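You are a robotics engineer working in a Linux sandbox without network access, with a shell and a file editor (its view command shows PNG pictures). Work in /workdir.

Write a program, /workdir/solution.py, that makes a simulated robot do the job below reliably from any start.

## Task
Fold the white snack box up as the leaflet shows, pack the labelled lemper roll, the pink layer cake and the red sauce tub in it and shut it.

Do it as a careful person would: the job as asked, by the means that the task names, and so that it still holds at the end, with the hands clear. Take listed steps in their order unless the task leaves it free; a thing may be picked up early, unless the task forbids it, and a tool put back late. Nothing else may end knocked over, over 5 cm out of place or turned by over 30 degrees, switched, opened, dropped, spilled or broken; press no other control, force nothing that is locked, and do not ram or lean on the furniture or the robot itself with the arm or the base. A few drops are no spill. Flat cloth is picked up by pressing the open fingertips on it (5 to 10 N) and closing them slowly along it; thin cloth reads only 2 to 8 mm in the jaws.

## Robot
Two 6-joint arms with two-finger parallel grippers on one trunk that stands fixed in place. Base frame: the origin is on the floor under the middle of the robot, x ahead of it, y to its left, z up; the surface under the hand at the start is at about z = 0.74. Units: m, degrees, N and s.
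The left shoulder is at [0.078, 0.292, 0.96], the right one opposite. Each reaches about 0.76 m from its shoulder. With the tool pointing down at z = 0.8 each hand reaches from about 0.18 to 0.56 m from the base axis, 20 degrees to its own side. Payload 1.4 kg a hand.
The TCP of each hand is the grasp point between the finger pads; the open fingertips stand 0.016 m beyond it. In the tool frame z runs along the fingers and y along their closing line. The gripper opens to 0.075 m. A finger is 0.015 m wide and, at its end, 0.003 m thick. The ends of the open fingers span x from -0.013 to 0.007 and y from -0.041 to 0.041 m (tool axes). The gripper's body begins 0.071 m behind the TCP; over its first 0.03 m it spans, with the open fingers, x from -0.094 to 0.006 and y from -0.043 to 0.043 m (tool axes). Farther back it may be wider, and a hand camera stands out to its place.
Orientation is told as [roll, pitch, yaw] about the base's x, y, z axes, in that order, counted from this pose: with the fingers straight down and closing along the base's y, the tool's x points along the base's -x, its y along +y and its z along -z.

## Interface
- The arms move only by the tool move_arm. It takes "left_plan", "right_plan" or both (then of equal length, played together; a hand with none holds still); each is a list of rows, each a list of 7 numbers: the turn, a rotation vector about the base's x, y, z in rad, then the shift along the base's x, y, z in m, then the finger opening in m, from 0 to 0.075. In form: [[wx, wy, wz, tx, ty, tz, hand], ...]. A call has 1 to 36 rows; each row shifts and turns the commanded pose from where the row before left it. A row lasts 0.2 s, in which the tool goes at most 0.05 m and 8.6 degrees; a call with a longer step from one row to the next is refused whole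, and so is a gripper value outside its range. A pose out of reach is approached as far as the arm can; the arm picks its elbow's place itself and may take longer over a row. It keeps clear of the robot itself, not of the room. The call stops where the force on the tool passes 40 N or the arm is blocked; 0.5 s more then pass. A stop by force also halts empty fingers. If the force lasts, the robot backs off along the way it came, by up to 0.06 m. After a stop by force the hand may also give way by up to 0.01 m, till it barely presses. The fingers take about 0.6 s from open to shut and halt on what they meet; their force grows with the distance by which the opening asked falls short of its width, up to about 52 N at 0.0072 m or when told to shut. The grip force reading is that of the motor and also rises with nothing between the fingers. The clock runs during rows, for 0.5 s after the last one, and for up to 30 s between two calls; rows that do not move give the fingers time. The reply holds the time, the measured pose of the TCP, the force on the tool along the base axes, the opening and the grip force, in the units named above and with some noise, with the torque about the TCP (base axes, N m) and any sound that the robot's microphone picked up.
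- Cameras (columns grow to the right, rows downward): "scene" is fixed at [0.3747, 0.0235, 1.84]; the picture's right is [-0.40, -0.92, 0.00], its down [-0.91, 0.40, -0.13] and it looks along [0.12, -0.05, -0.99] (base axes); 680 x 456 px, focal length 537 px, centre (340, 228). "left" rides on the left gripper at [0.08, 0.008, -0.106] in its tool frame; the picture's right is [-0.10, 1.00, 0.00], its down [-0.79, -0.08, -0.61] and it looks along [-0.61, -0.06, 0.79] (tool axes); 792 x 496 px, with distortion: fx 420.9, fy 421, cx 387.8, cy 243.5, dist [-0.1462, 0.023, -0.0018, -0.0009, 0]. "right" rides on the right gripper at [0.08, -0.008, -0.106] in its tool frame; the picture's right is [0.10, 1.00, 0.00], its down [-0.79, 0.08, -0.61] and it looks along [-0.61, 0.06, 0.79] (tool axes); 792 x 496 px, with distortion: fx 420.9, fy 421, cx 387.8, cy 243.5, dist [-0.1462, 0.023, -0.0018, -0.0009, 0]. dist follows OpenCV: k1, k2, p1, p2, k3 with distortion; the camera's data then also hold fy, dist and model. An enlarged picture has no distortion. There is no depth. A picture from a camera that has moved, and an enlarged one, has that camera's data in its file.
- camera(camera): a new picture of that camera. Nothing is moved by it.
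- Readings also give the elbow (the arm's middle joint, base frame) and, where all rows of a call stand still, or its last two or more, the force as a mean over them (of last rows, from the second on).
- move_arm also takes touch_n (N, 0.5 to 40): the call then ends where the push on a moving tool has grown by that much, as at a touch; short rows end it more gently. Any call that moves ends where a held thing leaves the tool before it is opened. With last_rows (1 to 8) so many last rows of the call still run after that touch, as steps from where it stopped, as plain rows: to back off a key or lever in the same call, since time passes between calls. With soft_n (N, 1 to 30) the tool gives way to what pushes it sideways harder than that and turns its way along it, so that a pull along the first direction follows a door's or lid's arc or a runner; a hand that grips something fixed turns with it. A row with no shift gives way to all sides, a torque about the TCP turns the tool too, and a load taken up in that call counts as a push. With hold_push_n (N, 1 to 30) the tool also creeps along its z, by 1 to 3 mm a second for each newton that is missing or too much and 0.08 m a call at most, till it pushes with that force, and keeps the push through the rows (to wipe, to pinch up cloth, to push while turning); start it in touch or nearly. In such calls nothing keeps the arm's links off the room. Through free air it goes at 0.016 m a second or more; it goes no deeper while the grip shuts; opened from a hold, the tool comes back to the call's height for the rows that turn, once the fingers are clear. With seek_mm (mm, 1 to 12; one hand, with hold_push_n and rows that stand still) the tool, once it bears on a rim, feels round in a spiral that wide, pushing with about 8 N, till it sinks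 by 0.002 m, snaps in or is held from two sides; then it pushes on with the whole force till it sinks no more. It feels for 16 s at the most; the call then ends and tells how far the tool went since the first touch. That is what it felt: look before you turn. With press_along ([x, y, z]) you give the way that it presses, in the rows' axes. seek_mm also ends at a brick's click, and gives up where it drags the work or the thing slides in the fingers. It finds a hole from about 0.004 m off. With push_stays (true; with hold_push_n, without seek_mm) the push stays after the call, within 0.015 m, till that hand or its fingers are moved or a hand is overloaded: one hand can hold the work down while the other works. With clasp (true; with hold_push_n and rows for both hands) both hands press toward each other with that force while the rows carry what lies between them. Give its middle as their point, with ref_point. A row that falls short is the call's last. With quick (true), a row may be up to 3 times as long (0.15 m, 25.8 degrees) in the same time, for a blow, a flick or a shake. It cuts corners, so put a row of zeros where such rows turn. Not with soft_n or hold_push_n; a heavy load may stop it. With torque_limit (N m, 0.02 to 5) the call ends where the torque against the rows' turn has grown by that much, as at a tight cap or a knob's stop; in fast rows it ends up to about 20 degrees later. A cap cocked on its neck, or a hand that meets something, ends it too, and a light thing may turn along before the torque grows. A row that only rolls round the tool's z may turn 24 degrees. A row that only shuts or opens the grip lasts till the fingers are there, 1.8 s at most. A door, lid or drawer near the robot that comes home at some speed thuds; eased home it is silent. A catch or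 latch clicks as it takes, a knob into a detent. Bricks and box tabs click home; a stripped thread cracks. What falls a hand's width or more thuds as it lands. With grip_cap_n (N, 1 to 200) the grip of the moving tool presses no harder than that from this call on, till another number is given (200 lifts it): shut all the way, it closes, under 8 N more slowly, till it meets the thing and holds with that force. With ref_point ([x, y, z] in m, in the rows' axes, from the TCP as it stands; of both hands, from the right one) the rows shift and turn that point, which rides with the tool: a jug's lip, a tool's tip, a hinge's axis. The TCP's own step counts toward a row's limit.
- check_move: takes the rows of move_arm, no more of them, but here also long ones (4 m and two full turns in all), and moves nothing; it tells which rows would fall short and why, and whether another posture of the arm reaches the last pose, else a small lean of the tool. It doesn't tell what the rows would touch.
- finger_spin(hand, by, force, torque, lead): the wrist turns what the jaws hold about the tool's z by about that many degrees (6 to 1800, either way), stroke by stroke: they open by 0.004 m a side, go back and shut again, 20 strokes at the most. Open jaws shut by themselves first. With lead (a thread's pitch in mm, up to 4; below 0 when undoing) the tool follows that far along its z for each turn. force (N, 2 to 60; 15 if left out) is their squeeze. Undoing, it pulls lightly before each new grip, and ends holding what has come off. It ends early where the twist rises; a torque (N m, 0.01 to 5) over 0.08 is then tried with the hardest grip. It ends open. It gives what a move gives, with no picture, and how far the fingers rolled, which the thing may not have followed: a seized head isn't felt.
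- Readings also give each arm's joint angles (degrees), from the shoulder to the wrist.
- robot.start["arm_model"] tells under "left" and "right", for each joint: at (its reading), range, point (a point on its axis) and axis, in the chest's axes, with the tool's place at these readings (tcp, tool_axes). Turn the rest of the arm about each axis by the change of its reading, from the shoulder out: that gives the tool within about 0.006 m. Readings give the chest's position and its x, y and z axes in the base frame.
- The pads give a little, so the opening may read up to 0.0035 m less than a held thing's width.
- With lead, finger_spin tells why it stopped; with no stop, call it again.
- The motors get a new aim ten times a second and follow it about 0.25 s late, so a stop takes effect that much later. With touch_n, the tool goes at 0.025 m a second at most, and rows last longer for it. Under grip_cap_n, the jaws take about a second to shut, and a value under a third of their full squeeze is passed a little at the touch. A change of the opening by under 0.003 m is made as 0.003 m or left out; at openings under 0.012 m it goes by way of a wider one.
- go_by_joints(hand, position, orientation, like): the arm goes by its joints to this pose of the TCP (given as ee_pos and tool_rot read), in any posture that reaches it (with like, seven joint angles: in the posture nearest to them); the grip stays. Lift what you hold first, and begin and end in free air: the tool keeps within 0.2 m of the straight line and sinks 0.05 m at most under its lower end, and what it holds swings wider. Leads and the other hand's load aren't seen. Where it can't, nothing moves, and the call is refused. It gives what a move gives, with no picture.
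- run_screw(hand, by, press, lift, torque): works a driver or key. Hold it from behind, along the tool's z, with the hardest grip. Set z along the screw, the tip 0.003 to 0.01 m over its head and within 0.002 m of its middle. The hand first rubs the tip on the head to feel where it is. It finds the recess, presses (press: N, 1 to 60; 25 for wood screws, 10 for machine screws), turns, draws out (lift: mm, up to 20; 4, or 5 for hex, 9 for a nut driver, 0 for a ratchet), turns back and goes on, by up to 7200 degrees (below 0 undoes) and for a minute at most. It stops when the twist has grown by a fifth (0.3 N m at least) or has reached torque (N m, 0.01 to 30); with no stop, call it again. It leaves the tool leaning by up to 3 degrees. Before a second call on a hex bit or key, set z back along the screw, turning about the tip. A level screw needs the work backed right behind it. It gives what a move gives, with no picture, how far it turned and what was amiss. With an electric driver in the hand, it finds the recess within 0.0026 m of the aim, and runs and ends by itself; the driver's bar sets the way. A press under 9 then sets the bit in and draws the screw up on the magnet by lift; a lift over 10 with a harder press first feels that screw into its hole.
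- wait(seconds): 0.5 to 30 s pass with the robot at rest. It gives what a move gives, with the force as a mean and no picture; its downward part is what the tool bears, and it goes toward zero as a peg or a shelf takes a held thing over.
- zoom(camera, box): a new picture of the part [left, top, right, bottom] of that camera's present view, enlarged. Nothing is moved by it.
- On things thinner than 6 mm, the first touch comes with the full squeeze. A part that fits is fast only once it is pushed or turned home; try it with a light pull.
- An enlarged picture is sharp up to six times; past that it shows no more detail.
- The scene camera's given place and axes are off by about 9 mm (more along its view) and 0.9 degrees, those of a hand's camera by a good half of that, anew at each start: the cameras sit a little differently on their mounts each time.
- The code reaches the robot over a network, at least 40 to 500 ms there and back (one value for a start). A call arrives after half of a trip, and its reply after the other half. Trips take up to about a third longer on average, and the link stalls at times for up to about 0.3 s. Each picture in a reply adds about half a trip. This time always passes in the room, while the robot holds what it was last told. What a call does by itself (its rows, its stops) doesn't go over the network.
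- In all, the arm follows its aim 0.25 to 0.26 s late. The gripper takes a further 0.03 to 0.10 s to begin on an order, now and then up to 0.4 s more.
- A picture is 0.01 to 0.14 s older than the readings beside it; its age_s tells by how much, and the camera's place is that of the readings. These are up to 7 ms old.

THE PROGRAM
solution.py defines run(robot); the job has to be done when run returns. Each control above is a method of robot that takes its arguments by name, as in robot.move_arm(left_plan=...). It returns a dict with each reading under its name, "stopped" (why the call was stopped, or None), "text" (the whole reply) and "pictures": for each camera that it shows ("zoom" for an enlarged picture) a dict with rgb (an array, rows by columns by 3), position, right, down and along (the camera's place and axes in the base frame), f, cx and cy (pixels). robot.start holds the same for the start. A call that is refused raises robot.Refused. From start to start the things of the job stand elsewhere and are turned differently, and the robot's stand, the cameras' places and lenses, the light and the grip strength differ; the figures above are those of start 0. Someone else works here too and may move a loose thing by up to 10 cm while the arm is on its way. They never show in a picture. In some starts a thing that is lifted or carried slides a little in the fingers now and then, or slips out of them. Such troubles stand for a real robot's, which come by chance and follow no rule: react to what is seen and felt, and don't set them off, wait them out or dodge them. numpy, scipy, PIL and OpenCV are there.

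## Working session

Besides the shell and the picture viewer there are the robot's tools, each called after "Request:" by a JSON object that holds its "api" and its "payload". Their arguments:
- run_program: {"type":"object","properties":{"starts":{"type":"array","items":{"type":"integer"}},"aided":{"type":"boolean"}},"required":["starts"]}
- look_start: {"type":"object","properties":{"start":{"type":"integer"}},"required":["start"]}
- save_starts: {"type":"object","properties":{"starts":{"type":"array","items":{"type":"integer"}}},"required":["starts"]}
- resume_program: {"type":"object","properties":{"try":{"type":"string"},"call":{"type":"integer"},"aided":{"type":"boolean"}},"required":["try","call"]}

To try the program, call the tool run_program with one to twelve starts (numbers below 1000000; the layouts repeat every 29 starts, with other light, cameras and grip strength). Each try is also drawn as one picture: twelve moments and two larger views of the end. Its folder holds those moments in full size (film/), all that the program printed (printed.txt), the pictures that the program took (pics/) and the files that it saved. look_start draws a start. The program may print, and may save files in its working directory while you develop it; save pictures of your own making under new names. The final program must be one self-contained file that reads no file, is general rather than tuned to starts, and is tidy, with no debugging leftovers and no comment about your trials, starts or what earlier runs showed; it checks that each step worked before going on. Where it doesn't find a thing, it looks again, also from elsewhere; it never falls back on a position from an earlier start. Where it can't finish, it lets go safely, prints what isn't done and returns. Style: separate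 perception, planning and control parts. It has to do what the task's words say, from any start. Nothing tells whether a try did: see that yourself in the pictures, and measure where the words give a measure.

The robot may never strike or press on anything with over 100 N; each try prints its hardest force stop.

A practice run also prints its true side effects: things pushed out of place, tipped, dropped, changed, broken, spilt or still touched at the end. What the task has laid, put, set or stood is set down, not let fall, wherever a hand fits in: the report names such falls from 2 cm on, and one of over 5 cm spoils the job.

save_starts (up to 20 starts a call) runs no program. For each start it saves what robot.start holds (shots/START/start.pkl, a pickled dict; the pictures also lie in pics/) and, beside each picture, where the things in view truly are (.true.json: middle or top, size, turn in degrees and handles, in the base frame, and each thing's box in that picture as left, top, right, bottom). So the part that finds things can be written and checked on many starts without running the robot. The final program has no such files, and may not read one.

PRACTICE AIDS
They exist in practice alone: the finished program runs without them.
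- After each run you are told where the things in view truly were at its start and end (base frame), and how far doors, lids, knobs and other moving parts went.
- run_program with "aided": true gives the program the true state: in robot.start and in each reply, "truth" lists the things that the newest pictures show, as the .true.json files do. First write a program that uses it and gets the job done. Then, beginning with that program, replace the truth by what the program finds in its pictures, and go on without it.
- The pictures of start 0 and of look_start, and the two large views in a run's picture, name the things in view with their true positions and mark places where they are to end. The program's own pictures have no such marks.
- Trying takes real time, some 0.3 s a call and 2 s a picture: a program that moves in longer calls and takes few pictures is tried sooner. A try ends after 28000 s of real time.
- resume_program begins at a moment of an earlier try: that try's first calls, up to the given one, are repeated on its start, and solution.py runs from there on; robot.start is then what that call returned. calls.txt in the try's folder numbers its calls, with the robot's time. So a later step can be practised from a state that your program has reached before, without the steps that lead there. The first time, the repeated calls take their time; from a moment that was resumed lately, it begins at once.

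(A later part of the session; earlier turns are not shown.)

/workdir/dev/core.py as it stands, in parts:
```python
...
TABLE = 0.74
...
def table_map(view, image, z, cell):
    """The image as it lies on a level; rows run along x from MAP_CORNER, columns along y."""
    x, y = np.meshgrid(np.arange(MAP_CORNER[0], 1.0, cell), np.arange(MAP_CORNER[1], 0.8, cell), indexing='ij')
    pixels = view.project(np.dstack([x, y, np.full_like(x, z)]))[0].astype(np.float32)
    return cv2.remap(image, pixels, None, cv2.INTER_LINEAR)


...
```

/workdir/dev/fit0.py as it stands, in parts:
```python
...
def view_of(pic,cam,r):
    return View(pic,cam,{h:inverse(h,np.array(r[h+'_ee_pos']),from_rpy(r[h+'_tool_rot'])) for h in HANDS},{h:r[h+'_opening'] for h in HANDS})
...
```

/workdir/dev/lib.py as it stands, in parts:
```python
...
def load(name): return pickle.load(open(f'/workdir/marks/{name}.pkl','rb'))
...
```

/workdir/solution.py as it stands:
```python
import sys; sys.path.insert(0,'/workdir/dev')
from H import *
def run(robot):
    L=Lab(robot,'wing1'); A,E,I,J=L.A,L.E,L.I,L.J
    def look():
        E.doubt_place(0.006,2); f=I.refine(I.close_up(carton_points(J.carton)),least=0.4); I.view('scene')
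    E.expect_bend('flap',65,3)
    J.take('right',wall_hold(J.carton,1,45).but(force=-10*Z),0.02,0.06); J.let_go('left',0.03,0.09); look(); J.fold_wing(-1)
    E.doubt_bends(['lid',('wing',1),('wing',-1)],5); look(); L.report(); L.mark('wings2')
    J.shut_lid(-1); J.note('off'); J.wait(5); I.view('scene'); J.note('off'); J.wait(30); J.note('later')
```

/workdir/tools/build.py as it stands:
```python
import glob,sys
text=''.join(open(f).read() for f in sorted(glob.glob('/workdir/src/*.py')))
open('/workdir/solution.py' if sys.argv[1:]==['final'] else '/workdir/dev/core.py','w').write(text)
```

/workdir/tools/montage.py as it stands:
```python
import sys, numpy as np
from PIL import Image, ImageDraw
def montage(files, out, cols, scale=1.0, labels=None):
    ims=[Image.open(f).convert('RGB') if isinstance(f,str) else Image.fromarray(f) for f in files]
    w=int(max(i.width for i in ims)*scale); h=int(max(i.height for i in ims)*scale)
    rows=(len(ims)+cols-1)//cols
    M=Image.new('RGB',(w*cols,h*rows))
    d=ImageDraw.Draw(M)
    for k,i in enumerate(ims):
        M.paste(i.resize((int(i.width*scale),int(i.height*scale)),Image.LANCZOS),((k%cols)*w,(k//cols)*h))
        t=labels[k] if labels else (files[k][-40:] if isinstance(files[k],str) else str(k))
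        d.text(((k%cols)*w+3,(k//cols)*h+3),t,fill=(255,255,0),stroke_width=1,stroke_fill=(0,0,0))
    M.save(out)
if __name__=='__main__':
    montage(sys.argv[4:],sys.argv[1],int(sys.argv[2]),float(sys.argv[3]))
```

```bash
cd /workdir; for r in 025 033 038 040 052; do echo "=== $r"; cat runs/${r}_start28/solution.py; done; cat dev/L.py; cat dev/fit0.py
```

```text
=== 025
import sys; sys.path.insert(0,'/workdir/dev')
from H import *
def rest(h): return Aim(vec(0.27,0.40*SIDE[h],0.93),TOOL_DOWN,OPEN)
def survey(h,C):
    s=SIDE[h]; out=[]
    for dx,dy,z,head,lean,roll in ((-0.09,0.04,0.12,X,0,0),(-0.02,0.10,0.09,-s*Y,20,-60),(-0.05,0.02,0.07,X,25,20),(-0.04,-0.02,0.08,-s*Y,15,-10),(0.0,0.12,0.10,-s*Y,5,-100)):
        out.append(Aim(C.centre+vec(dx,dy*s,z),tool_frame(pointing(head,lean),x=turn(Z,roll*s)@-X),OPEN))
    return out
def run(robot):
    L=Lab(robot); A,E,I=L.A,L.E,L.I
    print([round(E.learn_mount(I.wrap(robot.start['pictures'][h],h)),2) for h in HANDS])
    A.swing({h:[rest(h)] for h in HANDS})
    v=I.view('scene'); c,yaw,sc=find_blank(v,E.robot_cover(v)); E.expect_place(c,yaw,0.05,10)
    f=I.refine(v,((8,(4,3,2)),(4,(1.3,1,1)))); print(f.score); L.report()
    v=I.close_up(carton_points(E.carton())); f=I.refine(v); print(f.score); L.report(); L.keep(v,f)
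    for h in HANDS:
        for i,a in enumerate(survey(h,E.carton())):
            if reach_margin(h,[a])<5: print('skip',i); continue
            A.swing({h:[a]}); v=I.view(h); f=I.refine(v,WIDE_SEARCH); L.keep(v,f)
            print(h,i,f and (round(f.score,2),round(f.weight.sum())),np.degrees(E.x[E.OFFSETS[h]]),E.x[E.MOUNT[h]][:3]*1e3)
        A.swing({h:[rest(h)]})
    I.view('scene'); L.report(); print(E.x[E.MOUNT['scene']]*1e3)
    L.mark('cal28')
=== 033
import sys; sys.path.insert(0,'/workdir/dev')
from H import *
def run(robot):
    L=Lab(robot,'cal28'); A,E,I,J=L.A,L.E,L.I,L.J; C=E.carton(); ex,ey=C.axes[:,0],C.axes[:,1]; K=('back','front','lid')
    hold=Aim(C.at(30,88,3),tool_frame(pointing(-ey,20),y=-ex),OPEN,force=-16*Z)
    J.hold_down('right',hold)
    h='left'; f=edge_finger(ey,15,ex)
    def lift(C):
        aims=[]
        for t in (0,7,14,22,30,38,45):
            D=C.lying_on('back').bent({'back':t}); R,o=D.frames()['base']
            aims.append(f.but(point=D.on('front',35,-126,0),force=R@vec(0,9,np.interp(t,(0,14,30,45),(0,2.2,2.2,1.5)))))
        return aims
    J.travel(h,lift(C)[0].relaxed().shifted(0.02*Z-0.007*ey)); v=I.view(h); ft=I.refine(v); L.keep(v,ft); I.view('scene'); L.report(); C=E.carton()
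    aims=lift(C)
    J.feel_for_edge(h,aims[0],ey); L.show('edge',*K,hands=[h]); L.mark('frontedge')
    for part in (aims[:3],aims[3:5],aims[5:]): J.stroke(h,part,hold); L.show('lift',*K,hands=[h])
    J.stroke(h,[A.aim[h].relaxed(),A.aim[h].relaxed().shifted(-0.07*ey-0.0*Z)],hold,pace=0.02); L.show('off',*K,hands=[h])
    L.mark('tilted'); t0=L.spy.true['back']
    def grip(D,opening,r=22,tilt=0):
        R,o=D.frames()['front']
        return Aim(D.on('front',45,-61.5-r),tool_frame(R@turn(X,-tilt)@vec(-sind(20),cosd(20),0),x=D.axes[:,0]),opening)
    D=C.lying_on('back')
    first=grip(D.bent({'back':t0}),OPEN,30,45-t0)
    A.follow({h:[first.withdrawn(0.05)]},pace=0.03); v=I.view(h); E.flat='back'; E.expect_bend('back',20,8); ft=I.refine(v,WIDE_SEARCH); L.keep(v,ft); L.report(); I.view('scene')
    A.follow({h:[first]}); L.show('around',*K,hands=[h])
    A.follow({h:[grip(D.bent({'back':45}),0.012)]}); L.show('up',*K,hands=[h])
    A.follow({h:[A.aim[h].but(opening=0.0)]},grip_cap_n=25); L.show('pinched',*K,hands=[h]); print(A.opening(h),A.reading['left_grip_force'])
    J.let_up('right'); J.travel('right',rest_aim('right')); I.view('scene'); L.show('free',*K,hands=[h]); L.mark('frontpinched'); E.flat='base'
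    G=Carton((0.44,0.02),162)
    for b,share,m in ((30,0,0.4),(45,0,0.4),(70,0.4,0.25),(90,0.8,0.25),(115,1,0.25),(132,1,0.25),(145,1,0.3)):
        D=Carton(C.centre+(G.centre-C.centre)*share,C.yaw+wrap(G.yaw-C.yaw)*share).bent({'front':b})
        a=grip(D,0.0); F=-m/0.123*Z
        A.follow({h:[a.but(force=F-1.0*Z,moment=np.cross(D.at(0,61.5)-a.point,F))]},pace=0.02); L.show('fold %d'%b,*K,hands=[h]); print(A.opening(h),L.spy.place())
    J.wait(12); L.show('held',*K,hands=[h])
    A.follow({h:[grip(D.bent({'front':b}),0.0) for b in (115,90)]},pace=0.03); L.show('upright',*K,hands=[h])
    A.follow({h:[A.aim[h].but(opening=0.04)]}); J.let_up(h,0.06); J.travel(h,rest_aim(h)); L.sync(); L.mark('frontup')
=== 038
import sys; sys.path.insert(0,'/workdir/dev')
from H import *
def run(robot):
    L=Lab(robot,'frontedge'); A,E,I,J=L.A,L.E,L.I,L.J; C=E.carton(); ex,ey=C.axes[:,0],C.axes[:,1]; K=('back','front','lid'); h='left'
    hold=A.aim['right'].but(force=-20*Z); f=edge_finger(ey,15,ex); aims=[]
    for t in (0,7,14,22,30,38,46,54,62):
        D=C.lying_on('back').bent({'back':t}); R,o=D.frames()['base']
        aims.append(f.but(point=D.on('front',35,-126,0),force=R@vec(0,np.interp(t,(30,60),(9,7)),np.interp(t,(0,14,30,60),(0,2.2,2.3,1.9)))))
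    J.stroke(h,aims,hold); L.show('lift',*K,hands=[h]); J.wait(2)
    J.stroke(h,[A.aim[h].relaxed(),A.aim[h].relaxed().shifted(-0.09*ey)],hold,pace=0.02); L.show('off',*K,hands=[h])
    D=C.lying_on('back'); SL=25
    def around(t): return pinch(D.bent({'back':t}),'front',-40,-92,SL,1,0.05,max(45-t,0))
    A.follow({h:[around(22).withdrawn(0.06)]},pace=0.03); v=I.view(h); E.flat='back'; t0=I.measure_bend(v,'back',0,45) or 22; L.keep(v); L.report(); I.view('scene'); L.show('seen',*K,hands=[h])
    D=E.carton(); A.follow({h:[around(t0).withdrawn(0.04),around(t0)]})
    def grip(D,o=0.0): return pinch(D,'front',-40,-74,SL,1,o)
    A.follow({h:[grip(D.bent({'back':45}),0.012)]}); A.follow({h:[A.aim[h].but(opening=0.0)]},grip_cap_n=25); L.show('pinched',*K,hands=[h]); print(A.opening(h))
    J.let_up('right'); J.travel('right',rest_aim('right')); I.view('scene'); L.mark('frontpinched2')
    def pressed(a,at,f): return a.but(force=-f*Z,moment=np.cross(at-a.point,-f*Z))
    def st(x,y,yaw,b,fr=0,flat='back'): return Carton((x,y),yaw,flat=flat).bent({'back':b,'front':fr})
    def way(a,b,n,f,at=61.5): return [pressed(grip(D),D.at(0,at),f) for D in [between(a,b,t) for t in np.linspace(0,1,n+1)[1:]]]
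    S=[st(*D.centre[:2],D.yaw,45),st(0.45,0.05,160,62),st(0.45,0.05,160,100),st(0.47,0.15,148,60),st(0.47,0.15,148,148)]
    for a,b,n,f in ((S[0],S[1],1,1),(S[1],S[2],3,4),(S[2],S[3],1,1),(S[3],S[4],6,5)):
        for aim in way(a,b,n,f): A.follow({h:[aim]},pace=0.02); L.show('fold',*K,hands=[h]); print('     ',L.spy.place())
    J.wait(30); L.show('held',*K,hands=[h]); L.mark('backheld')
    S2=[st(0.46,0.1,155,85),st(0.44,0.03,160,45),st(0.44,0.03,160,0,45,'base'),st(0.44,0.03,160,0,118,'base'),st(0.44,0.03,160,0,90,'base')]
    A.follow({h:way(S[4],S2[0],3,0.5)+way(S2[0],S2[1],2,0)},pace=0.03); I.view('scene'); L.show('back',*K,hands=[h])
    A.follow({h:way(S2[2],S2[2],1,4,40)+way(S2[2],S2[3],4,3,40)},pace=0.02); I.view('scene'); L.show('front',*K,hands=[h]); J.wait(10)
    A.follow({h:way(S2[3],S2[4],2,2,0)},pace=0.02); I.view('scene'); L.show('front',*K,hands=[h]); L.mark('wallsup')
=== 040
import sys; sys.path.insert(0,'/workdir/dev')
from H import *
def run(robot):
    L=Lab(robot,'wallsup'); A,E,I,J=L.A,L.E,L.I,L.J; K=('back','front','lid'); E.flat='base'
    def grip(D,o=0.0): return pinch(D,'front',-40,-74,25,1,o)
    a=Carton((0.44,0.03),160).bent({'front':90}); b=Carton((0.44,0.05),243).bent({'front':90})
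    A.follow({'left':[grip(between(a,b,t)).but(force=-0.5*Z) for t in np.linspace(0,1,7)[1:]]},pace=0.02); I.view('scene'); L.show('carried',*K,hands=['left']); print(L.spy.place())
    g=grip(b.bent({'front':76}))
    A.follow({'left':[g,g.but(opening=0.03)]}); A.follow({'left':[g.but(opening=0.03).withdrawn(0.11)]},pace=0.03); J.travel('left',rest_aim('left'))
    C=L.sync(b.bent({'front':70,'back':67})); L.mark('turned243')
    H=holder(C,1,0,65,30)
    J.travel('right',H.but(opening=0.04).withdrawn(0.09)); A.follow({'right':[H.but(opening=0.04)]},pace=0.02); A.follow({'right':[H]},grip_cap_n=25); I.view('scene'); L.show('pinched',*K,hands=['right']); print(L.spy.place())
    G=Carton((0.43,0),270).bent({'front':90})
    A.follow({'right':[holder(between(C,G,t),1,0.5,65,30) for t in (0.33,0.66,1)]+[holder(G,1,8,65,30)]},pace=0.015); C=L.sync(G.bent({'back':67})); L.show('poseA',*K,hands=['right']); L.mark('poseA')
    H=A.aim['right']; S=[a for _,a in front_ear(C,-1)]; k=('front ear',-1)
    s0=S[0].relaxed().shifted(0.012*C.axes[:,1]*-1)
    J.travel('left',s0.withdrawn(0.06)); A.follow({'left':[s0]}); I.view('left'); I.view('scene')
    for a in S:
        A.follow({'left':[a],'right':react(H,[a])}); L.show('ear',k,*K); print('    ',C.local(a.point),L.spy.place())
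    J.wait(3); L.show('ear',k,*K)
    a=S[-1].relaxed(); A.follow({'left':[a,a.shifted(0.01*C.axes[:,1]),a.shifted(0.01*C.axes[:,1]).withdrawn(0.08)],'right':[H]}); I.view('scene'); L.show('off',k,*K); print(L.spy.place())
=== 052
import sys; sys.path.insert(0,'/workdir/dev')
from H import *
def run(robot):
    L=Lab(robot,'poseA'); A,E,I,J=L.A,L.E,L.I,L.J; L.cheat()
    def look():
        f=I.refine(I.close_up(carton_points(J.carton)),least=0.4); L.report()
    I.view('scene'); J.fold_ear('back ear',-1); J.fold_ear('front ear',-1); look()
    J.take('left',wall_hold(J.carton,-1).but(force=-8*Z),0.02,0.06); J.note('left holds')
    J.let_go('right',0.02,0.08); I.view('scene'); L.mark('lefthold')
    J.fold_ear('back ear',1); J.fold_ear('front ear',1); print(J.right_back_wall(1)); J.note('nudged'); L.report(); I.view('scene'); L.mark('ears4')
    print('clicks',J.roll_side_wall(1,150)); I.view('scene'); L.mark('side1')
    J.let_go('left',0.02,0.07); J.note('left off'); I.view('scene'); look()
    print('clicks',J.roll_side_wall(-1,98)); J.note('done'); L.mark('side2')
"""offline: everything in src plus helpers"""
import glob,json,pickle,sys,time,subprocess
from PIL import Image
subprocess.run([sys.executable,'/workdir/tools/build.py'])
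from core import *
exec(open('/workdir/dev/fit0.py').read())
sys.path.insert(0,'/workdir/tools')
from montage import montage
np.set_printoptions(precision=3,suppress=True,linewidth=200)
def load_pic(f):
    p=json.load(open(f.replace('.png','.json'))); p['rgb']=np.array(Image.open(f).convert('RGB')); return p
def sketch(carton,aims,looks=((0,0,-1),(1,0,0),(0,1,0)),centre=None,scale=700,size=(440,400),extra=()):
    """orthographic views; looks are in the carton's frame"""
    ims=[]; c=carton.at(0,0,90) if centre is None else centre
    shapes=[(np.column_stack([PANELS[n].hull,np.full(len(PANELS[n].hull),1.5)])*MM@R.T+t,(235,225,180)) for n,(R,t) in carton.frames().items()]
    for h,a in aims.items():
        if a.joints(h) is not None: shapes+=[(p,(120,160,255) if h=='left' else (255,140,120)) for p in robot_pieces(h,a.joints(h),a.opening)]
    shapes+=[(p,(100,220,100)) for p in extra]
    for d in looks:
        d=carton.axes@unit(d); r=carton.axes[:,0] if abs(d[2])>0.95 else unit(np.cross(d,Z)); dn=np.cross(d,r); im=np.full((size[1],size[0],3),255,np.uint8)
        for pts,col in sorted(shapes,key=lambda s:-(s[0].mean(0)@d)):
            hull=cv2.convexHull((np.column_stack([(pts-c)@r,(pts-c)@dn])*scale+np.array(size)/2).round().astype(np.int32))
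            o=im.copy(); cv2.fillConvexPoly(o,hull,col); im=cv2.addWeighted(o,0.55,im,0.45,0); cv2.polylines(im,[hull],True,(40,40,40),1,cv2.LINE_AA)
        ims.append(im)
    return ims
def pcs(h,a,cmd=False):
    q=a.joints(h)
    if q is None: return None
    if cmd: q=q+a.torques(h,q)*(1/JOINT_STIFFNESS+JOINT_GIVE)
    return robot_pieces(h,q,a.opening)
def cgap(h,a,C,without=(),fingers=True):
    p=pcs(h,a)
    return -99 if p is None else gap(p if fingers else p[2:],carton_points(C,without))*1e3
def tgap(h,a):
    p=pcs(h,a)
    return -99 if p is None else (np.vstack(p[2:])[:,2].min()-TABLE)*1e3
def agap(l,r,cmd=False):
    a,b=pcs('left',l,cmd),pcs('right',r,cmd)
    return -99 if a is None or b is None else gap(a,piece_points(b),0.12)*1e3
def xmin(h,a,cmd=True):
    p=pcs(h,a,cmd)
    if p is None: return -99
    P=np.vstack(p[:-2]); P=P[P[:,2]<1.03]
    return P[:,0].min()*1e3
def frame(C,head,lean,roll):
    """head: lean heading (deg, box frame); roll: heading (box frame) of the tool x axis"""
    d=lambda a:C.axes@vec(cosd(a),sind(a),0)
    z=pointing(d(head),lean); R=turn(np.cross(-Z,z)/max(np.linalg.norm(np.cross(-Z,z)),1e-9),lean)
    return tool_frame(z,x=R@d(roll))
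def search_hold(h,C,pt,force,cartons,others,opening=0.0,leans=(0,12,24,36),without=('base',),top=6,heads=range(0,360,30),rolls=range(0,360,30)):
    P=np.vstack([carton_points(c,without) for c in cartons]); O=np.vstack([piece_points(pcs(OTHER[h],a)) for a in others]) if others else np.zeros((0,3)); out=[]
    for lean in leans:
        for head in (heads if lean else [0]):
            for roll in rolls:
                a=Aim(C.at(*pt),frame(C,head,lean,roll),opening,force=force)
                m=reach_margin(h,[a,a.withdrawn(0.04)])
                if m<4: continue
                p=pcs(h,a); g=gap(p,P)*1e3; o=gap(p,O,0.08)*1e3; t=tgap(h,a); xm=xmin(h,a)
                out.append((min(m/12,g/15,o/50,t/20,(xm-175)/25),head,lean,roll,round(m),round(g),round(o),round(t),round(xm)))
    out.sort(key=lambda r:(-min(r[0],1),r[2],-r[0]))
    for r in out[:top]: print('  score %.2f head %d lean %d roll %d | margin %d card %d arm %d table %d xmin %d'%r)
    return out
def judge(h,steps,hold=None,without=(),text=''):
    R=[(reach_margin(h,[a]),xmin(h,a),tgap(h,a),cgap(h,a,D,without),99 if hold is None else min(agap(*((a,hold) if h=='left' else (hold,a)),c) for c in (0,1))) for D,a in steps]
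    R=np.array(R).round().astype(int); print(text,' '.join('%s %s'%(n,str(R[:,i].tolist()).replace(' ','')) for i,n in enumerate(('reach','xmin','table','card','arm')) if R[:,i].min()<(20,200,20,15,45)[i]))
def margins(h,D,a,hold,without,ahead=None):
    r=reach_margin(h,[a])
    if r<0: return (r,0,0,0,0)
    pts=carton_points(D,without); p=pcs(h,a)
    return (r,min(xmin(h,a),xmin(h,a,False)),tgap(h,a),gap(p,pts,0.03)*1e3,99 if hold is None else gap(pcs(h,a,True),hold,0.06)*1e3)
def optimise(h,make,P,hold,without,want=(20,200,20,18,45),scale=(10,10,10,6,12),smooth=0.004,steps=(12,6,3),free=None):
    """make(i,p)->(D,aim); coordinate descent on the rows of P"""
    P=np.array(P,float); cache={}; hp=None if hold is None else piece_points(pcs(OTHER[h],hold))
    def cost(i,p):
        k=(i,*p)
        if k not in cache:
            D,a=make(i,p); m=np.array(margins(h,D,a,hp,without)); cache[k]=(np.sum((np.maximum(want-m,0)/scale)**2),m)
        return cache[k][0]
    total=lambda P:sum(cost(i,p) for i,p in enumerate(P))+smooth*np.sum(np.diff(P,axis=0)**2)/4
    best=total(P); n=len(P)
    groups=[[i] for i in range(n)]+[list(range(i)) for i in range(2,n+1)]+[list(range(i,n)) for i in range(1,n-1)]
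    for st in steps:
        better=True
        while better:
            better=False
            for g in groups:
                for j in (range(P.shape[1]) if free is None else free):
                    for d in (st,-st):
                        Q=P.copy(); Q[g,j]+=d; c=total(Q)
                        if c<best-1e-3: best,P,better=c,Q,True
    print('cost %.2f'%best)
    for i,p in enumerate(P): print('  ',p.round().astype(int).tolist(),cache[(i,*p)][1].round().astype(int))
    return P
def nearest(h,a,D,without=()):
    p=pcs(h,a); N=['f']*4+['palm','body','stick','cam','motor','wrist','fore','upper']
    r=min((gap([p[i]],carton_points(D,[m for m in NAMES if m!=n]),0.04)*1e3,str(n),N[i]) for n in NAMES if n not in without for i in range(len(p)))
    return '%.0f %s %s'%r
def draw_fit(view, f, hidden=None, scale=1):
    im = cv2.resize(view.rgb, None, fx=scale, fy=scale, interpolation=cv2.INTER_CUBIC).copy()
    if hidden is not None:
        cs,_=cv2.findContours(hidden.astype(np.uint8),cv2.RETR_LIST,cv2.CHAIN_APPROX_NONE)
        cv2.drawContours(im,[c*scale for c in cs],-1,(0,160,255),1)
    if f is not None:
        for p, g in zip(f.pixels, f.found):
            cv2.circle(im, tuple((((p + 0.5) * scale - 0.5) * 16).round().astype(int)), 20, (0, 220, 0) if g > 0.4 else (255, 0, 0), -1, cv2.LINE_AA, 4)
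    return im
def view_of(pic,cam,r):
    return View(pic,cam,{h:inverse(h,np.array(r[h+'_ee_pos']),from_rpy(r[h+'_tool_rot'])) for h in HANDS},{h:r[h+'_opening'] for h in HANDS})
def between(A,B,t): return Carton(A.centre+(B.centre-A.centre)*t,A.yaw+wrap(B.yaw-A.yaw)*t,{k:v+(B.bends[k]-v)*t for k,v in A.bends.items()},A.flat)
```

```bash
cd /workdir; cat runs/038_start28/printed.txt; cat runs/040_start28/printed.txt; cat runs/025_start28/printed.txt | head -30; cat tools/montage.py; python3 - <<'E'
import json
print(json.dumps(json.load(open([__import__('glob').glob('shots/28/pics/*scene*.true.json')][0][0])))[:1800])
E
```

```text
#33 lift l [ 37.1 -27.1 164.3] F[ 0.   4.5 -4.8] | back=58.2 front=8.4 lid=0.3
#35 off l [  36.  -117.4  164.3] F[-0.2 -0.1  0.8] | back=19.3 front=0.4 lid=0.3
   est [459.2  -3.5] -180.6 box [459 -11 762] yaw 179.0 tilt 19 | back=19.3
#38 seen l [ -14.6 -117.6   99.7] F[-0.1  0.1 -0.3] | back=19.3 front=0.4 lid=0.3
#41 pinched l [-38.3 -37.1  91.3] F[ 0.1 -0.   0.9] | back=41.4 front=3.7 lid=0.3
0.0024
MARK frontpinched2 44
#45 fold l [-26.7 -41.8 120.4] F[-0.3 -0.4 -1. ] | back=46.2 front=8.0 lid=0.6?
      box [436   9 802] yaw 160.0 tilt 53
#46 fold l [-21.2 -21.9 126.4] F[ 0.   0.1 -2.7] | back=57.8 front=12.6 lid=0.6?
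      box [433   0 801] yaw 160.0 tilt 62
#47 fold l [ -9.6  14.1 133.1] F[-0.2 -0.6 -2.6] | back=66.0 front=15.8 lid=0.6?
      box [422 -28 804] yaw 159.0 tilt 70
#48 fold l [  1.8  45.  136. ] F[-0.9  0.  -4. ] | back=83.8 front=14.1 lid=0.4
      box [417 -42 803] yaw 159.0 tilt 84
#49 fold l [ -45.6 -138.1  115.3] F[ 0.  -0.4 -0. ] | back=50.5 front=7.2 lid=0.4?
      box [451 116 797] yaw 147.0 tilt 53
#50 fold l [ -33.9 -117.7  124.3] F[ 0.1  0.1 -2.6] | back=63.5 front=11.7 lid=0.4?
      box [445 108 798] yaw 147.0 tilt 64
#51 fold l [-15.9 -85.2 132.3] F[ 0.4  0.3 -2.9] | back=74.8 front=13.7 lid=0.4
      box [434  87 802] yaw 148.0 tilt 75
#52 fold l [  5.9 -50.8 136. ] F[-1.   0.7 -5.9] | back=92.4 front=10.4 lid=0.3
      box [423  70 803] yaw 148.0 tilt 92
#53 fold l [ 26.4 -14.  127.1] F[-2.8  0.1 -7.8] | back=111.6 front=4.1 lid=0.5
      box [413  52 799] yaw 148.0 tilt 112
#54 fold l [42.  19.5 99.1] F[-2.5 -0.7 -6.4] | back=134.6 front=-5.3 lid=0.5
      box [408  38 785] yaw 148.0 tilt 135
#55 fold l [50.9 36.1 86.7] F[-4.  -0.7 -9.5] | back=138.1 front=-1.6 lid=8.9
      box [404  31 785] yaw 148.0 tilt 147
#56 held l [51.  36.4 86.3] F[-4.  -0.7 -9.4] | back=138.4 front=-1.7 lid=8.7
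MARK backheld 56
#58 back l [-33.7 -50.9 101.9] F[ 0.3  0.2 -0.4] | back=66.6 front=-0.8 lid=8.7?
#60 front l [-40.5 -68.3  15. ] F[-0.1 -1.2 -2.5] | back=66.9 front=116.7 lid=0.3
#63 front l [-43.9 -74.7  16. ] F[ 0.3 -0.5 -1.5] | back=66.9 front=90.6 lid=0.3
MARK wallsup 63
#65 carried l [  51.6 -114.2   16.7] F[ 0.6 -0.2 -1.2] | back=66.9 front=88.2 lid=0.3
box [445  45 745] yaw -118.0 tilt 2
   fit 0.8   est [444.9  48.4] -117.7 box [445  45 741] yaw -118.0 tilt 0 | front=68.3 back=66.9 flap=1.2 fe+=1.4 be+=-1.6 be-=1.4 w-=1.0
MARK turned243 70
#74 pinched r [ 65.3 -65.8  12.4] F[-0.5  0.4 -1.1] | back=67.0 front=67.6 lid=0.3
box [445  45 742] yaw -118.0 tilt 0
   fit 0.84   est [434.1   0.2] -90.5 box [433  -3 742] yaw -91.0 tilt 0 | front=88.2 back=67.4 flap=1.2 fe+=1.3 be+=-1.6 be-=1.2 w-=1.1
#77 poseA r [ 64.5 -60.   12.9] F[ 0.2 -0.6 -7.4] | back=67.3 front=88.2 lid=-0.0
MARK poseA 77
#82 ear l [-123.8  -67.1   34.7] F[ 0.1  2.  -0.6] r [ 62.9 -61.6  13.2] F[-0.5 -3.1 -8.1] | fe-=24.0 back=67.3? front=88.1 lid=-0.0?
     [-127.   -81.1   28.9] box [433  -3 742] yaw -91.0 tilt 0
#83 ear l [-119.9  -46.2   38.6] F[ 0.7  1.9 -1.2] r [ 63.1 -61.6  13.4] F[-1.8 -2.7 -8.2] | fe-=50.6 back=67.3? front=88.1 lid=-0.0?
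     [-129.7  -58.5   29.6] box [433  -3 741] yaw -91.0 tilt 0
#84 ear l [-106.4  -31.9   38.9] F[ 1.7  1.4 -1.5] r [ 62.9 -61.5  13. ] F[-2.4 -1.7 -7.7] | fe-=75.5 back=67.3? front=88.4 lid=-0.0?
     [-117.6  -38.5   30.2] box [434  -3 741] yaw -91.0 tilt 0
#85 ear l [-88.6 -29.9  37.9] F[ 2.1  0.5 -1.9] r [ 63.1 -62.2  12.5] F[-2.3 -0.3 -7.3] | fe-=109.0 back=67.3? front=88.6 lid=-0.0?
     [-99.6 -30.4  30.5] box [434  -3 742] yaw -91.0 tilt 0
#86 ear l [-79.  -33.2  36.8] F[ 2.  -0.5 -2.3] r [ 63.4 -62.4  12.5] F[-1.6  1.1 -7.3] | fe-=131.9 back=67.3 front=88.9 lid=-0.0?
     [-88.6 -29.1  30.5] box [434  -3 741] yaw -91.0 tilt 0
#87 ear l [-70.3 -42.3  34.3] F[ 1.6 -1.  -2.8] r [ 65.3 -61.4  12.2] F[-0.7  2.  -7.3] | fe-=167.9 back=67.3? front=89.0 lid=-0.0?
     [-75.6 -32.1  30.4] box [434  -3 741] yaw -91.0 tilt 0
#88 ear l [-67.1 -42.5  33. ] F[ 1.8 -2.1 -2.8] r [ 65.3 -61.4  12.2] F[ 0.5  2.3 -7.2] | fe-=172.0 back=67.3 front=88.9 lid=-0.0?
     [-65.1 -40.9  30.2] box [433  -3 742] yaw -91.0 tilt 0
#89 ear l [-67.1 -42.6  32.8] F[ 1.7 -2.1 -2.7] r [ 65.2 -61.4  12.3] F[ 0.4  2.3 -7.3] | fe-=172.0 back=67.3 front=88.9 lid=-0.0?
#91 off l [-87.2 -50.3 103. ] F[-0.4 -0.1  0.9] r [ 64.2 -60.5  12.8] F[ 0.3 -0.4 -7.5] | fe-=100.1 back=67.3 front=88.8 lid=-0.0?
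box [432  -2 741] yaw -90.0 tilt 0
[np.float64(0.67), np.float64(0.77)]
0.852226227908804
   est [455.9  -5.7] -181.3 box [458  -8 741] yaw 179.0 tilt 0 | 
0.8641138799639768
   est [451.4  -7.6] -181.3 box [458  -8 741] yaw 179.0 tilt 0 | 
left 0 (np.float64(0.86), 270) [ 0.1 -0.4 -0.2 -0.5  0.7  0.7] [-6.   3.1  4.8]
left 1 (np.float64(0.8), 326) [ 0.5 -0.5  0.1 -0.4  0.9  1.6] [-6.2  3.5  4.8]
left 2 (np.float64(0.85), 157) [ 0.4 -0.6  0.2 -0.5  1.   1.6] [-6.2  3.7  4.9]
left 3 (np.float64(0.86), 208) [ 0.5 -0.6  0.1 -0.5  1.   1.6] [-6.2  3.7  4.9]
left 4 (np.float64(0.84), 315) [ 0.4 -0.6  0.2 -0.4  1.1  1.6] [-6.2  4.1  5. ]
right 0 (np.float64(0.86), 286) [ 1.2 -0.7  0.1 -1.5  1.4  0.5] [-2.6  3.9 -0.6]
right 1 (np.float64(0.79), 302) [ 1.1 -0.7 -0.  -1.5  1.5  0.2] [-2.7  4.  -0.7]
right 2 (np.float64(0.86), 179) [ 1.1 -0.6 -0.1 -1.6  1.5  0.3] [-2.8  3.9 -0.7]
right 3 (np.float64(0.85), 137) [ 1.2 -0.5 -0.3 -1.5  1.6  0.3] [-2.8  3.9 -0.7]
right 4 (np.float64(0.83), 283) [ 1.2 -0.5 -0.2 -1.5  1.6  0.3] [-2.8  3.9 -0.7]
   est [459.6  -4.1] -180.7 box [458  -8 741] yaw 179.0 tilt 0 | 
[ 6.4  1.5  4.6 -3.1  4.1 10.8]
MARK cal28 26
import sys, numpy as np
from PIL import Image, ImageDraw
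def montage(files, out, cols, scale=1.0, labels=None):
    ims=[Image.open(f).convert('RGB') if isinstance(f,str) else Image.fromarray(f) for f in files]
    w=int(max(i.width for i in ims)*scale); h=int(max(i.height for i in ims)*scale)
    rows=(len(ims)+cols-1)//cols
    M=Image.new('RGB',(w*cols,h*rows))
    d=ImageDraw.Draw(M)
    for k,i in enumerate(ims):
        M.paste(i.resize((int(i.width*scale),int(i.height*scale)),Image.LANCZOS),((k%cols)*w,(k//cols)*h))
        t=labels[k] if labels else (files[k][-40:] if isinstance(files[k],str) else str(k))
        d.text(((k%cols)*w+3,(k//cols)*h+3),t,fill=(255,255,0),stroke_width=1,stroke_fill=(0,0,0))
    M.save(out)
if __name__=='__main__':
    montage(sys.argv[4:],sys.argv[1],int(sys.argv[2]),float(sys.argv[3]))
{"time_s": 0.0, "things": [{"name": "white snack box", "centre": [0.458, -0.008, 0.741], "size": [0.196, 0.123, 0.003], "yaw": 179.0, "tilt": 0, "foot_top_z": [0.74, 0.743], "box": [252, 179, 337, 284]}, {"name": "labelled lemper roll", "centre": [0.538, 0.311, 0.757], "size": [0.038, 0.06, 0.034], "yaw": -80.0, "tilt": 0, "foot_top_z": [0.74, 0.774], "box": [152, 138, 176, 170]}, {"name": "white snack box inside", "top": [0.458, -0.012, 0.743], "size": [0.152, 0.096], "yaw": 179.0}, {"name": "pink layer cake", "centre": [0.326, 0.187, 0.751], "size": [0.032, 0.06, 0.022], "yaw": 53.0, "tilt": 0, "foot_top_z": [0.74, 0.762], "box": [174, 249, 203, 279]}, {"name": "red sauce tub", "centre": [0.518, -0.384, 0.753], "size": [0.047, 0.047, 0.026], "yaw": -85.0, "tilt": 0, "foot_top_z": [0.74, 0.766], "box": [467, 240, 491, 263]}, {"name": "white snack box right lid wing", "centre": [0.343, -0.192, 0.741], "handles": [[0.319, -0.204, 0.741]], "moves": "turns", "axis": [0.02, 1.0, 0.0], "pivot": [0.367, -0.19, 0.741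], "now": 0.0, "shut_open": [90.0, 0.0], "box": [341, 289, 368, 326]}, {"name": "white snack box right back ear", "centre": [0.334, -0.097, 0.741], "handles": [[0.312, -0.093, 0.741]], "moves": "turns", "axis": [0.02, 1.0, 0.0], "pivot": [0.361, -0.1, 0.741], "now": 0.0, "shut_open": [90.0, 0.0], "box": [302, 283, 338, 316]}, {"name": "white snack box lid", "centre": [0.454, -0.194, 0.741], "moves": "turns", "axis": [-1.0, 0.02, 0.0], "pivot": [0.456, -0.134, 0.741], "now": -0.0, "shut_open": [90.0, 0.0], "box": [341, 219, 419, 290]}, {"name": "white snack box back wall", "centre": [0.456, -0.102, 0.741], "moves": "turns", "axis": [-1.0, 0.02, 0.0], "pivot": [0.457, -0.069, 0.741], "now": -0.0, "shut_open": [90.0, 0.0], "box": [309, 197, 352, 292]}, {"name": "white
```

```bash
cd /workdir; cat > /tmp/lay.py <<'E'
import sys; sys.path.insert(0,'/workdir/dev')
from L import *
ims=[];labs=[]
for n in range(29):
    r=pickle.load(open(f'/workdir/shots/{n}/start.pkl','rb'))
    v=view_of(r['pictures']['scene'],'scene',r)
    m=table_map(v,v.rgb,TABLE,0.005)[20:220,20:320][::-1,::-1].copy()
    T={t['name']:t for t in json.load(open(glob.glob(f'/workdir/shots/{n}/pics/*scene*.true.json')[0]))['things']}
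    def px(p): return (int(299-((p[1]+0.9)/0.005-20)),int(199-((p[0]+0.1)/0.005-20)))
    for s in (1,-1): cv2.circle(m,px((0.06,0.3*s)),int(0.6/0.005),(0,255,255),1)
    b=T.get('white snack box'); 
    ims.append(m); labs.append('%d %s'%(n,b and (b['centre'][:2],b['yaw'])))
    print(n,b and (b['centre'][:2],b['yaw']),*[(k.split()[-1],T[k]['centre'][:2],int(T[k]['yaw'])) for k in ('labelled lemper roll','pink layer cake','red sauce tub') if k in T])
montage(ims,'/workdir/view/a.png',5,1.0,labs)
E
python3 /tmp/lay.py
```

```text
0 ([0.48, 0.057], 171.0) ('roll', [0.337, 0.284], -145) ('cake', [0.568, 0.293], -108) ('tub', [0.408, -0.314], 42)
1 ([0.511, -0.169], -15.0) ('roll', [0.362, 0.315], 37) ('cake', [0.5, 0.241], 10) ('tub', [0.418, -0.35], 137)
2 ([0.414, -0.182], -107.0) ('roll', [0.627, 0.177], -125) ('cake', [0.351, 0.27], 28) ('tub', [0.54, -0.434], -152)
3 ([0.321, -0.121], -111.0) ('roll', [0.46, 0.319], -119) ('cake', [0.229, 0.192], -141) ('tub', [0.331, -0.39], 122)
4 ([0.437, -0.146], -152.0) ('roll', [0.506, 0.13], 96) ('cake', [0.65, 0.2], -111) ('tub', [0.35, -0.476], -108)
5 ([0.445, -0.192], -10.0) ('roll', [0.243, 0.081], -167) ('cake', [0.246, 0.202], -154) ('tub', [0.401, -0.572], 132)
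6 ([0.442, -0.213], 22.0) ('roll', [0.406, 0.29], -80) ('cake', [0.533, 0.129], -85) ('tub', [0.543, -0.484], 79)
7 ([0.406, -0.023], -108.0) ('roll', [0.441, 0.279], 91) ('cake', [0.597, 0.166], 163) ('tub', [0.382, -0.372], 173)
8 ([0.346, -0.155], -89.0) ('roll', [0.389, 0.161], 149) ('cake', [0.448, 0.078], -124) ('tub', [0.282, -0.449], -166)
9 ([0.399, -0.205], -91.0) ('roll', [0.585, 0.109], 100) ('cake', [0.334, 0.12], -63) ('tub', [0.531, -0.428], -48)
10 ([0.456, 0.023], 123.0) ('roll', [0.246, 0.284], 25) ('cake', [0.537, 0.332], 115) ('tub', [0.28, -0.288], 53)
11 ([0.472, -0.197], -94.0) ('roll', [0.706, 0.162], 50) ('cake', [0.44, 0.25], 176) ('tub', [0.369, -0.499], -14)
12 ([0.41, -0.198], -49.0) ('roll', [0.492, 0.176], -26) ('cake', [0.258, 0.075], 73) ('tub', [0.314, -0.521], 105)
13 ([0.355, -0.19], -180.0) ('roll', [0.569, 0.079], -8) ('cake', [0.422, 0.215], -25) ('tub', [0.399, -0.62], -3)
14 ([0.368, 0.118], -148.0) ('roll', [0.306, 0.317], -152) ('cake', [0.443, 0.348], -47) ('tub', [0.418, -0.27], -20)
15 ([0.445, -0.114], -71.0) ('roll', [0.416, 0.283], 18) ('cake', [0.549, 0.203], 162) ('tub', [0.404, -0.402], 171)
16 ([0.476, -0.036], 35.0) ('roll', [0.491, 0.357], 178) ('cake', [0.54, 0.252], 40) ('tub', [0.473, -0.343], -113)
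17 ([0.577, -0.238], 130.0) ('roll', [0.681, 0.054], 83) ('cake', [0.43, 0.071], -123) ('tub', [0.403, -0.547], -168)
18 ([0.503, -0.262], -8.0) ('roll', [0.655, 0.149], -122) ('cake', [0.425, 0.073], -149) ('tub', [0.441, -0.605], -19)
19 ([0.418, 0.006], -142.0) ('roll', [0.371, 0.224], -58) ('cake', [0.586, 0.263], 23) ('tub', [0.553, -0.323], 121)
20 ([0.429, -0.056], -113.0) ('roll', [0.552, 0.339], 153) ('cake', [0.463, 0.274], 41) ('tub', [0.489, -0.52], -9)
21 ([0.441, -0.286], -14.0) ('roll', [0.508, 0.186], 0) ('cake', [0.301, 0.123], -131) ('tub', [0.302, -0.483], 166)
22 ([0.43, -0.215], 9.0) ('roll', [0.301, 0.141], 118) ('cake', [0.562, 0.156], -134) ('tub', [0.539, -0.519], -57)
23 ([0.436, -0.026], -89.0) ('roll', [0.455, 0.276], 97) ('cake', [0.618, 0.223], -148) ('tub', [0.487, -0.347], -147)
24 ([0.46, -0.228], -72.0) ('roll', [0.509, 0.155], 0) ('cake', [0.685, 0.035], -47) ('tub', [0.491, -0.54], 104)
25 ([0.46, 0.058], 179.0) ('roll', [0.486, 0.326], -65) ('cake', [0.287, 0.323], 67) ('tub', [0.307, -0.234], 179)
26 ([0.392, -0.144], -100.0) ('roll', [0.442, 0.226], 92) ('cake', [0.619, 0.158], 97) ('tub', [0.482, -0.462], 95)
27 ([0.463, -0.175], -132.0) ('roll', [0.467, 0.205], 39) ('cake', [0.49, 0.307], 168) ('tub', [0.527, -0.486], 107)
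28 ([0.458, -0.008], 179.0) ('roll', [0.538, 0.311], -80) ('cake', [0.326, 0.187], 53) ('tub', [0.518, -0.384], -85)
```

View /workdir/view/a.png

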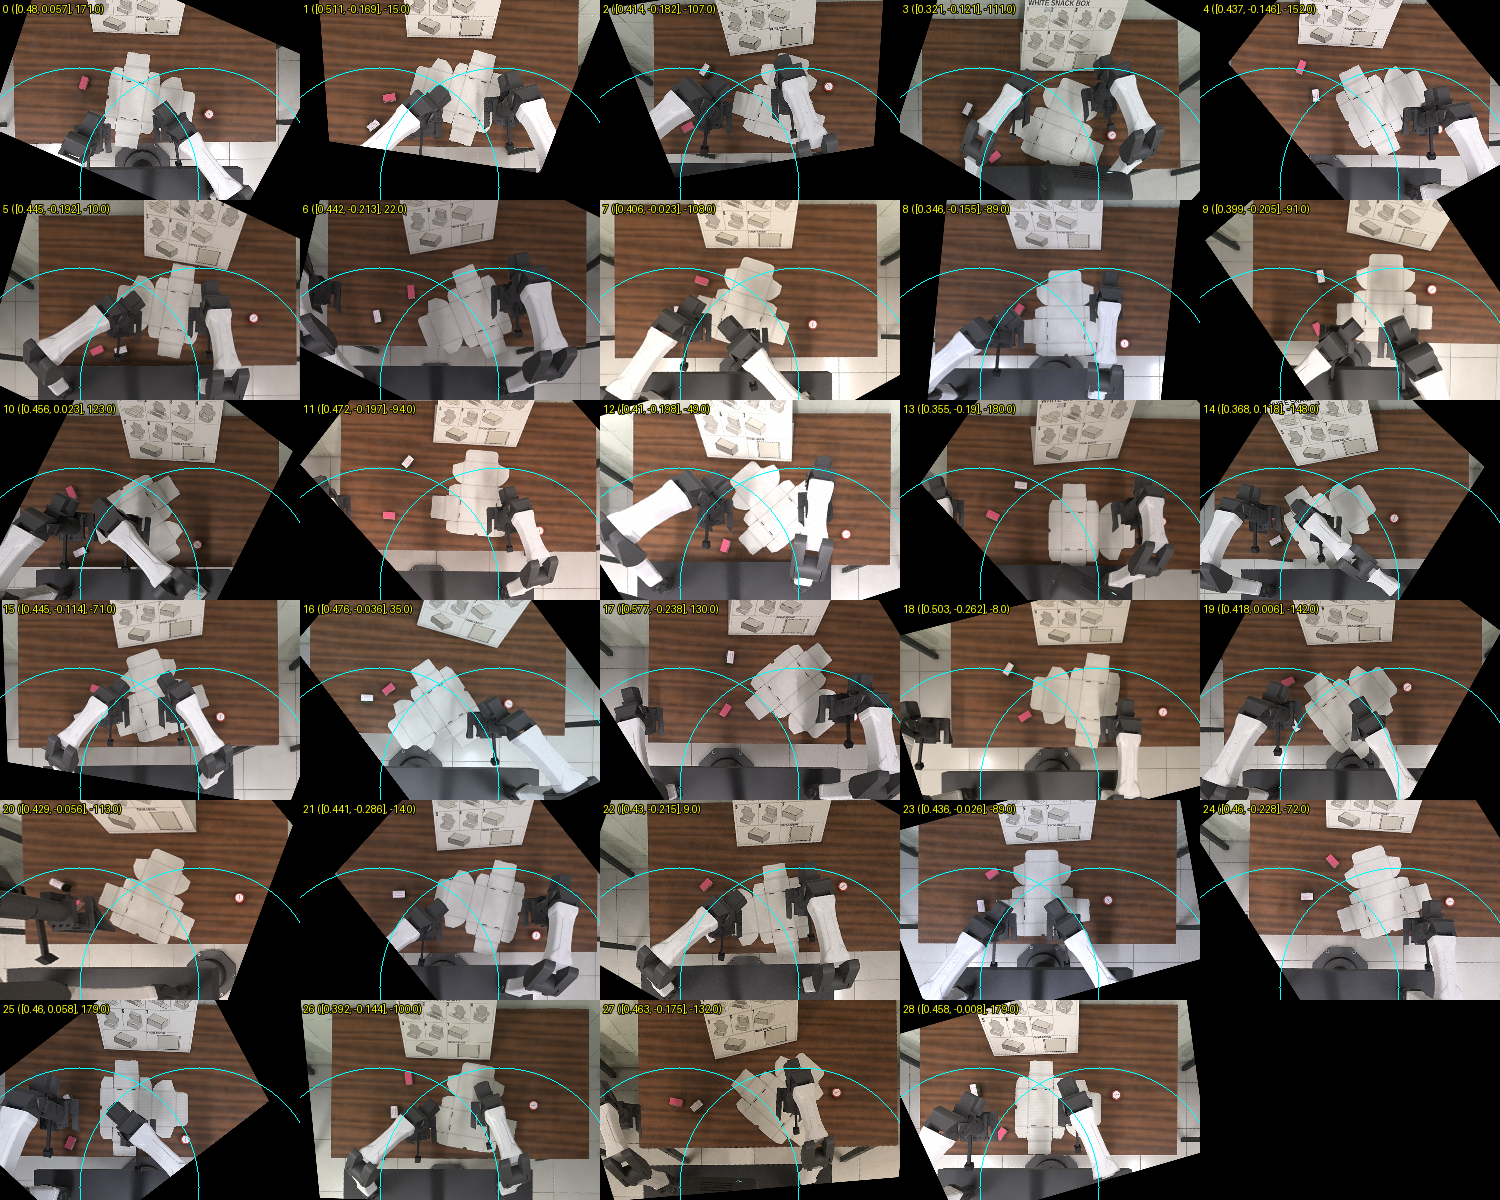

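```bash
cd /workdir; cat > /tmp/it.py <<'E'
import sys; sys.path.insert(0,'/workdir/dev')
from L import *
ims=[];labs=[]
for name in ('labelled lemper roll','pink layer cake','red sauce tub'):
    got=[]
    for n in range(29):
        for f in glob.glob(f'/workdir/shots/{n}/pics/*.true.json'):
            for t in json.load(open(f))['things']:
                if t['name']==name:
                    b=t['box']; got.append(((b[2]-b[0])*(b[3]-b[1]),n,f,b))
    got.sort(reverse=True)
    for a,n,f,b in got[:5]+[g for g in got if 'scene' in g[2]][3:20:6]:
        im=Image.open(f.replace('.true.json','.png')).convert('RGB'); c=((b[0]+b[2])/2,(b[1]+b[3])/2); h=max(b[2]-b[0],b[3]-b[1])*0.75
        ims.append(np.array(im.crop((int(c[0]-h),int(c[1]-h),int(c[0]+h),int(c[1]+h))).resize((180,180),Image.BICUBIC))); labs.append(str(n))
montage(ims,'/workdir/view/a.png',8,1.0,labs)
montage([glob.glob(f'/workdir/shots/{n}/pics/*{c}.png')[0] for n,c in ((3,'scene'),(3,'right'),(21,'scene'),(20,'scene'))],'/workdir/view/b.png',2,0.8)
E
python3 /tmp/it.py
```

```text
Traceback (most recent call last):
  File "/tmp/it.py", line 10, in <module>
    b=t['box']; got.append(((b[2]-b[0])*(b[3]-b[1]),n,f,b))
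      ~^^^^^^^
KeyError: 'box'
```

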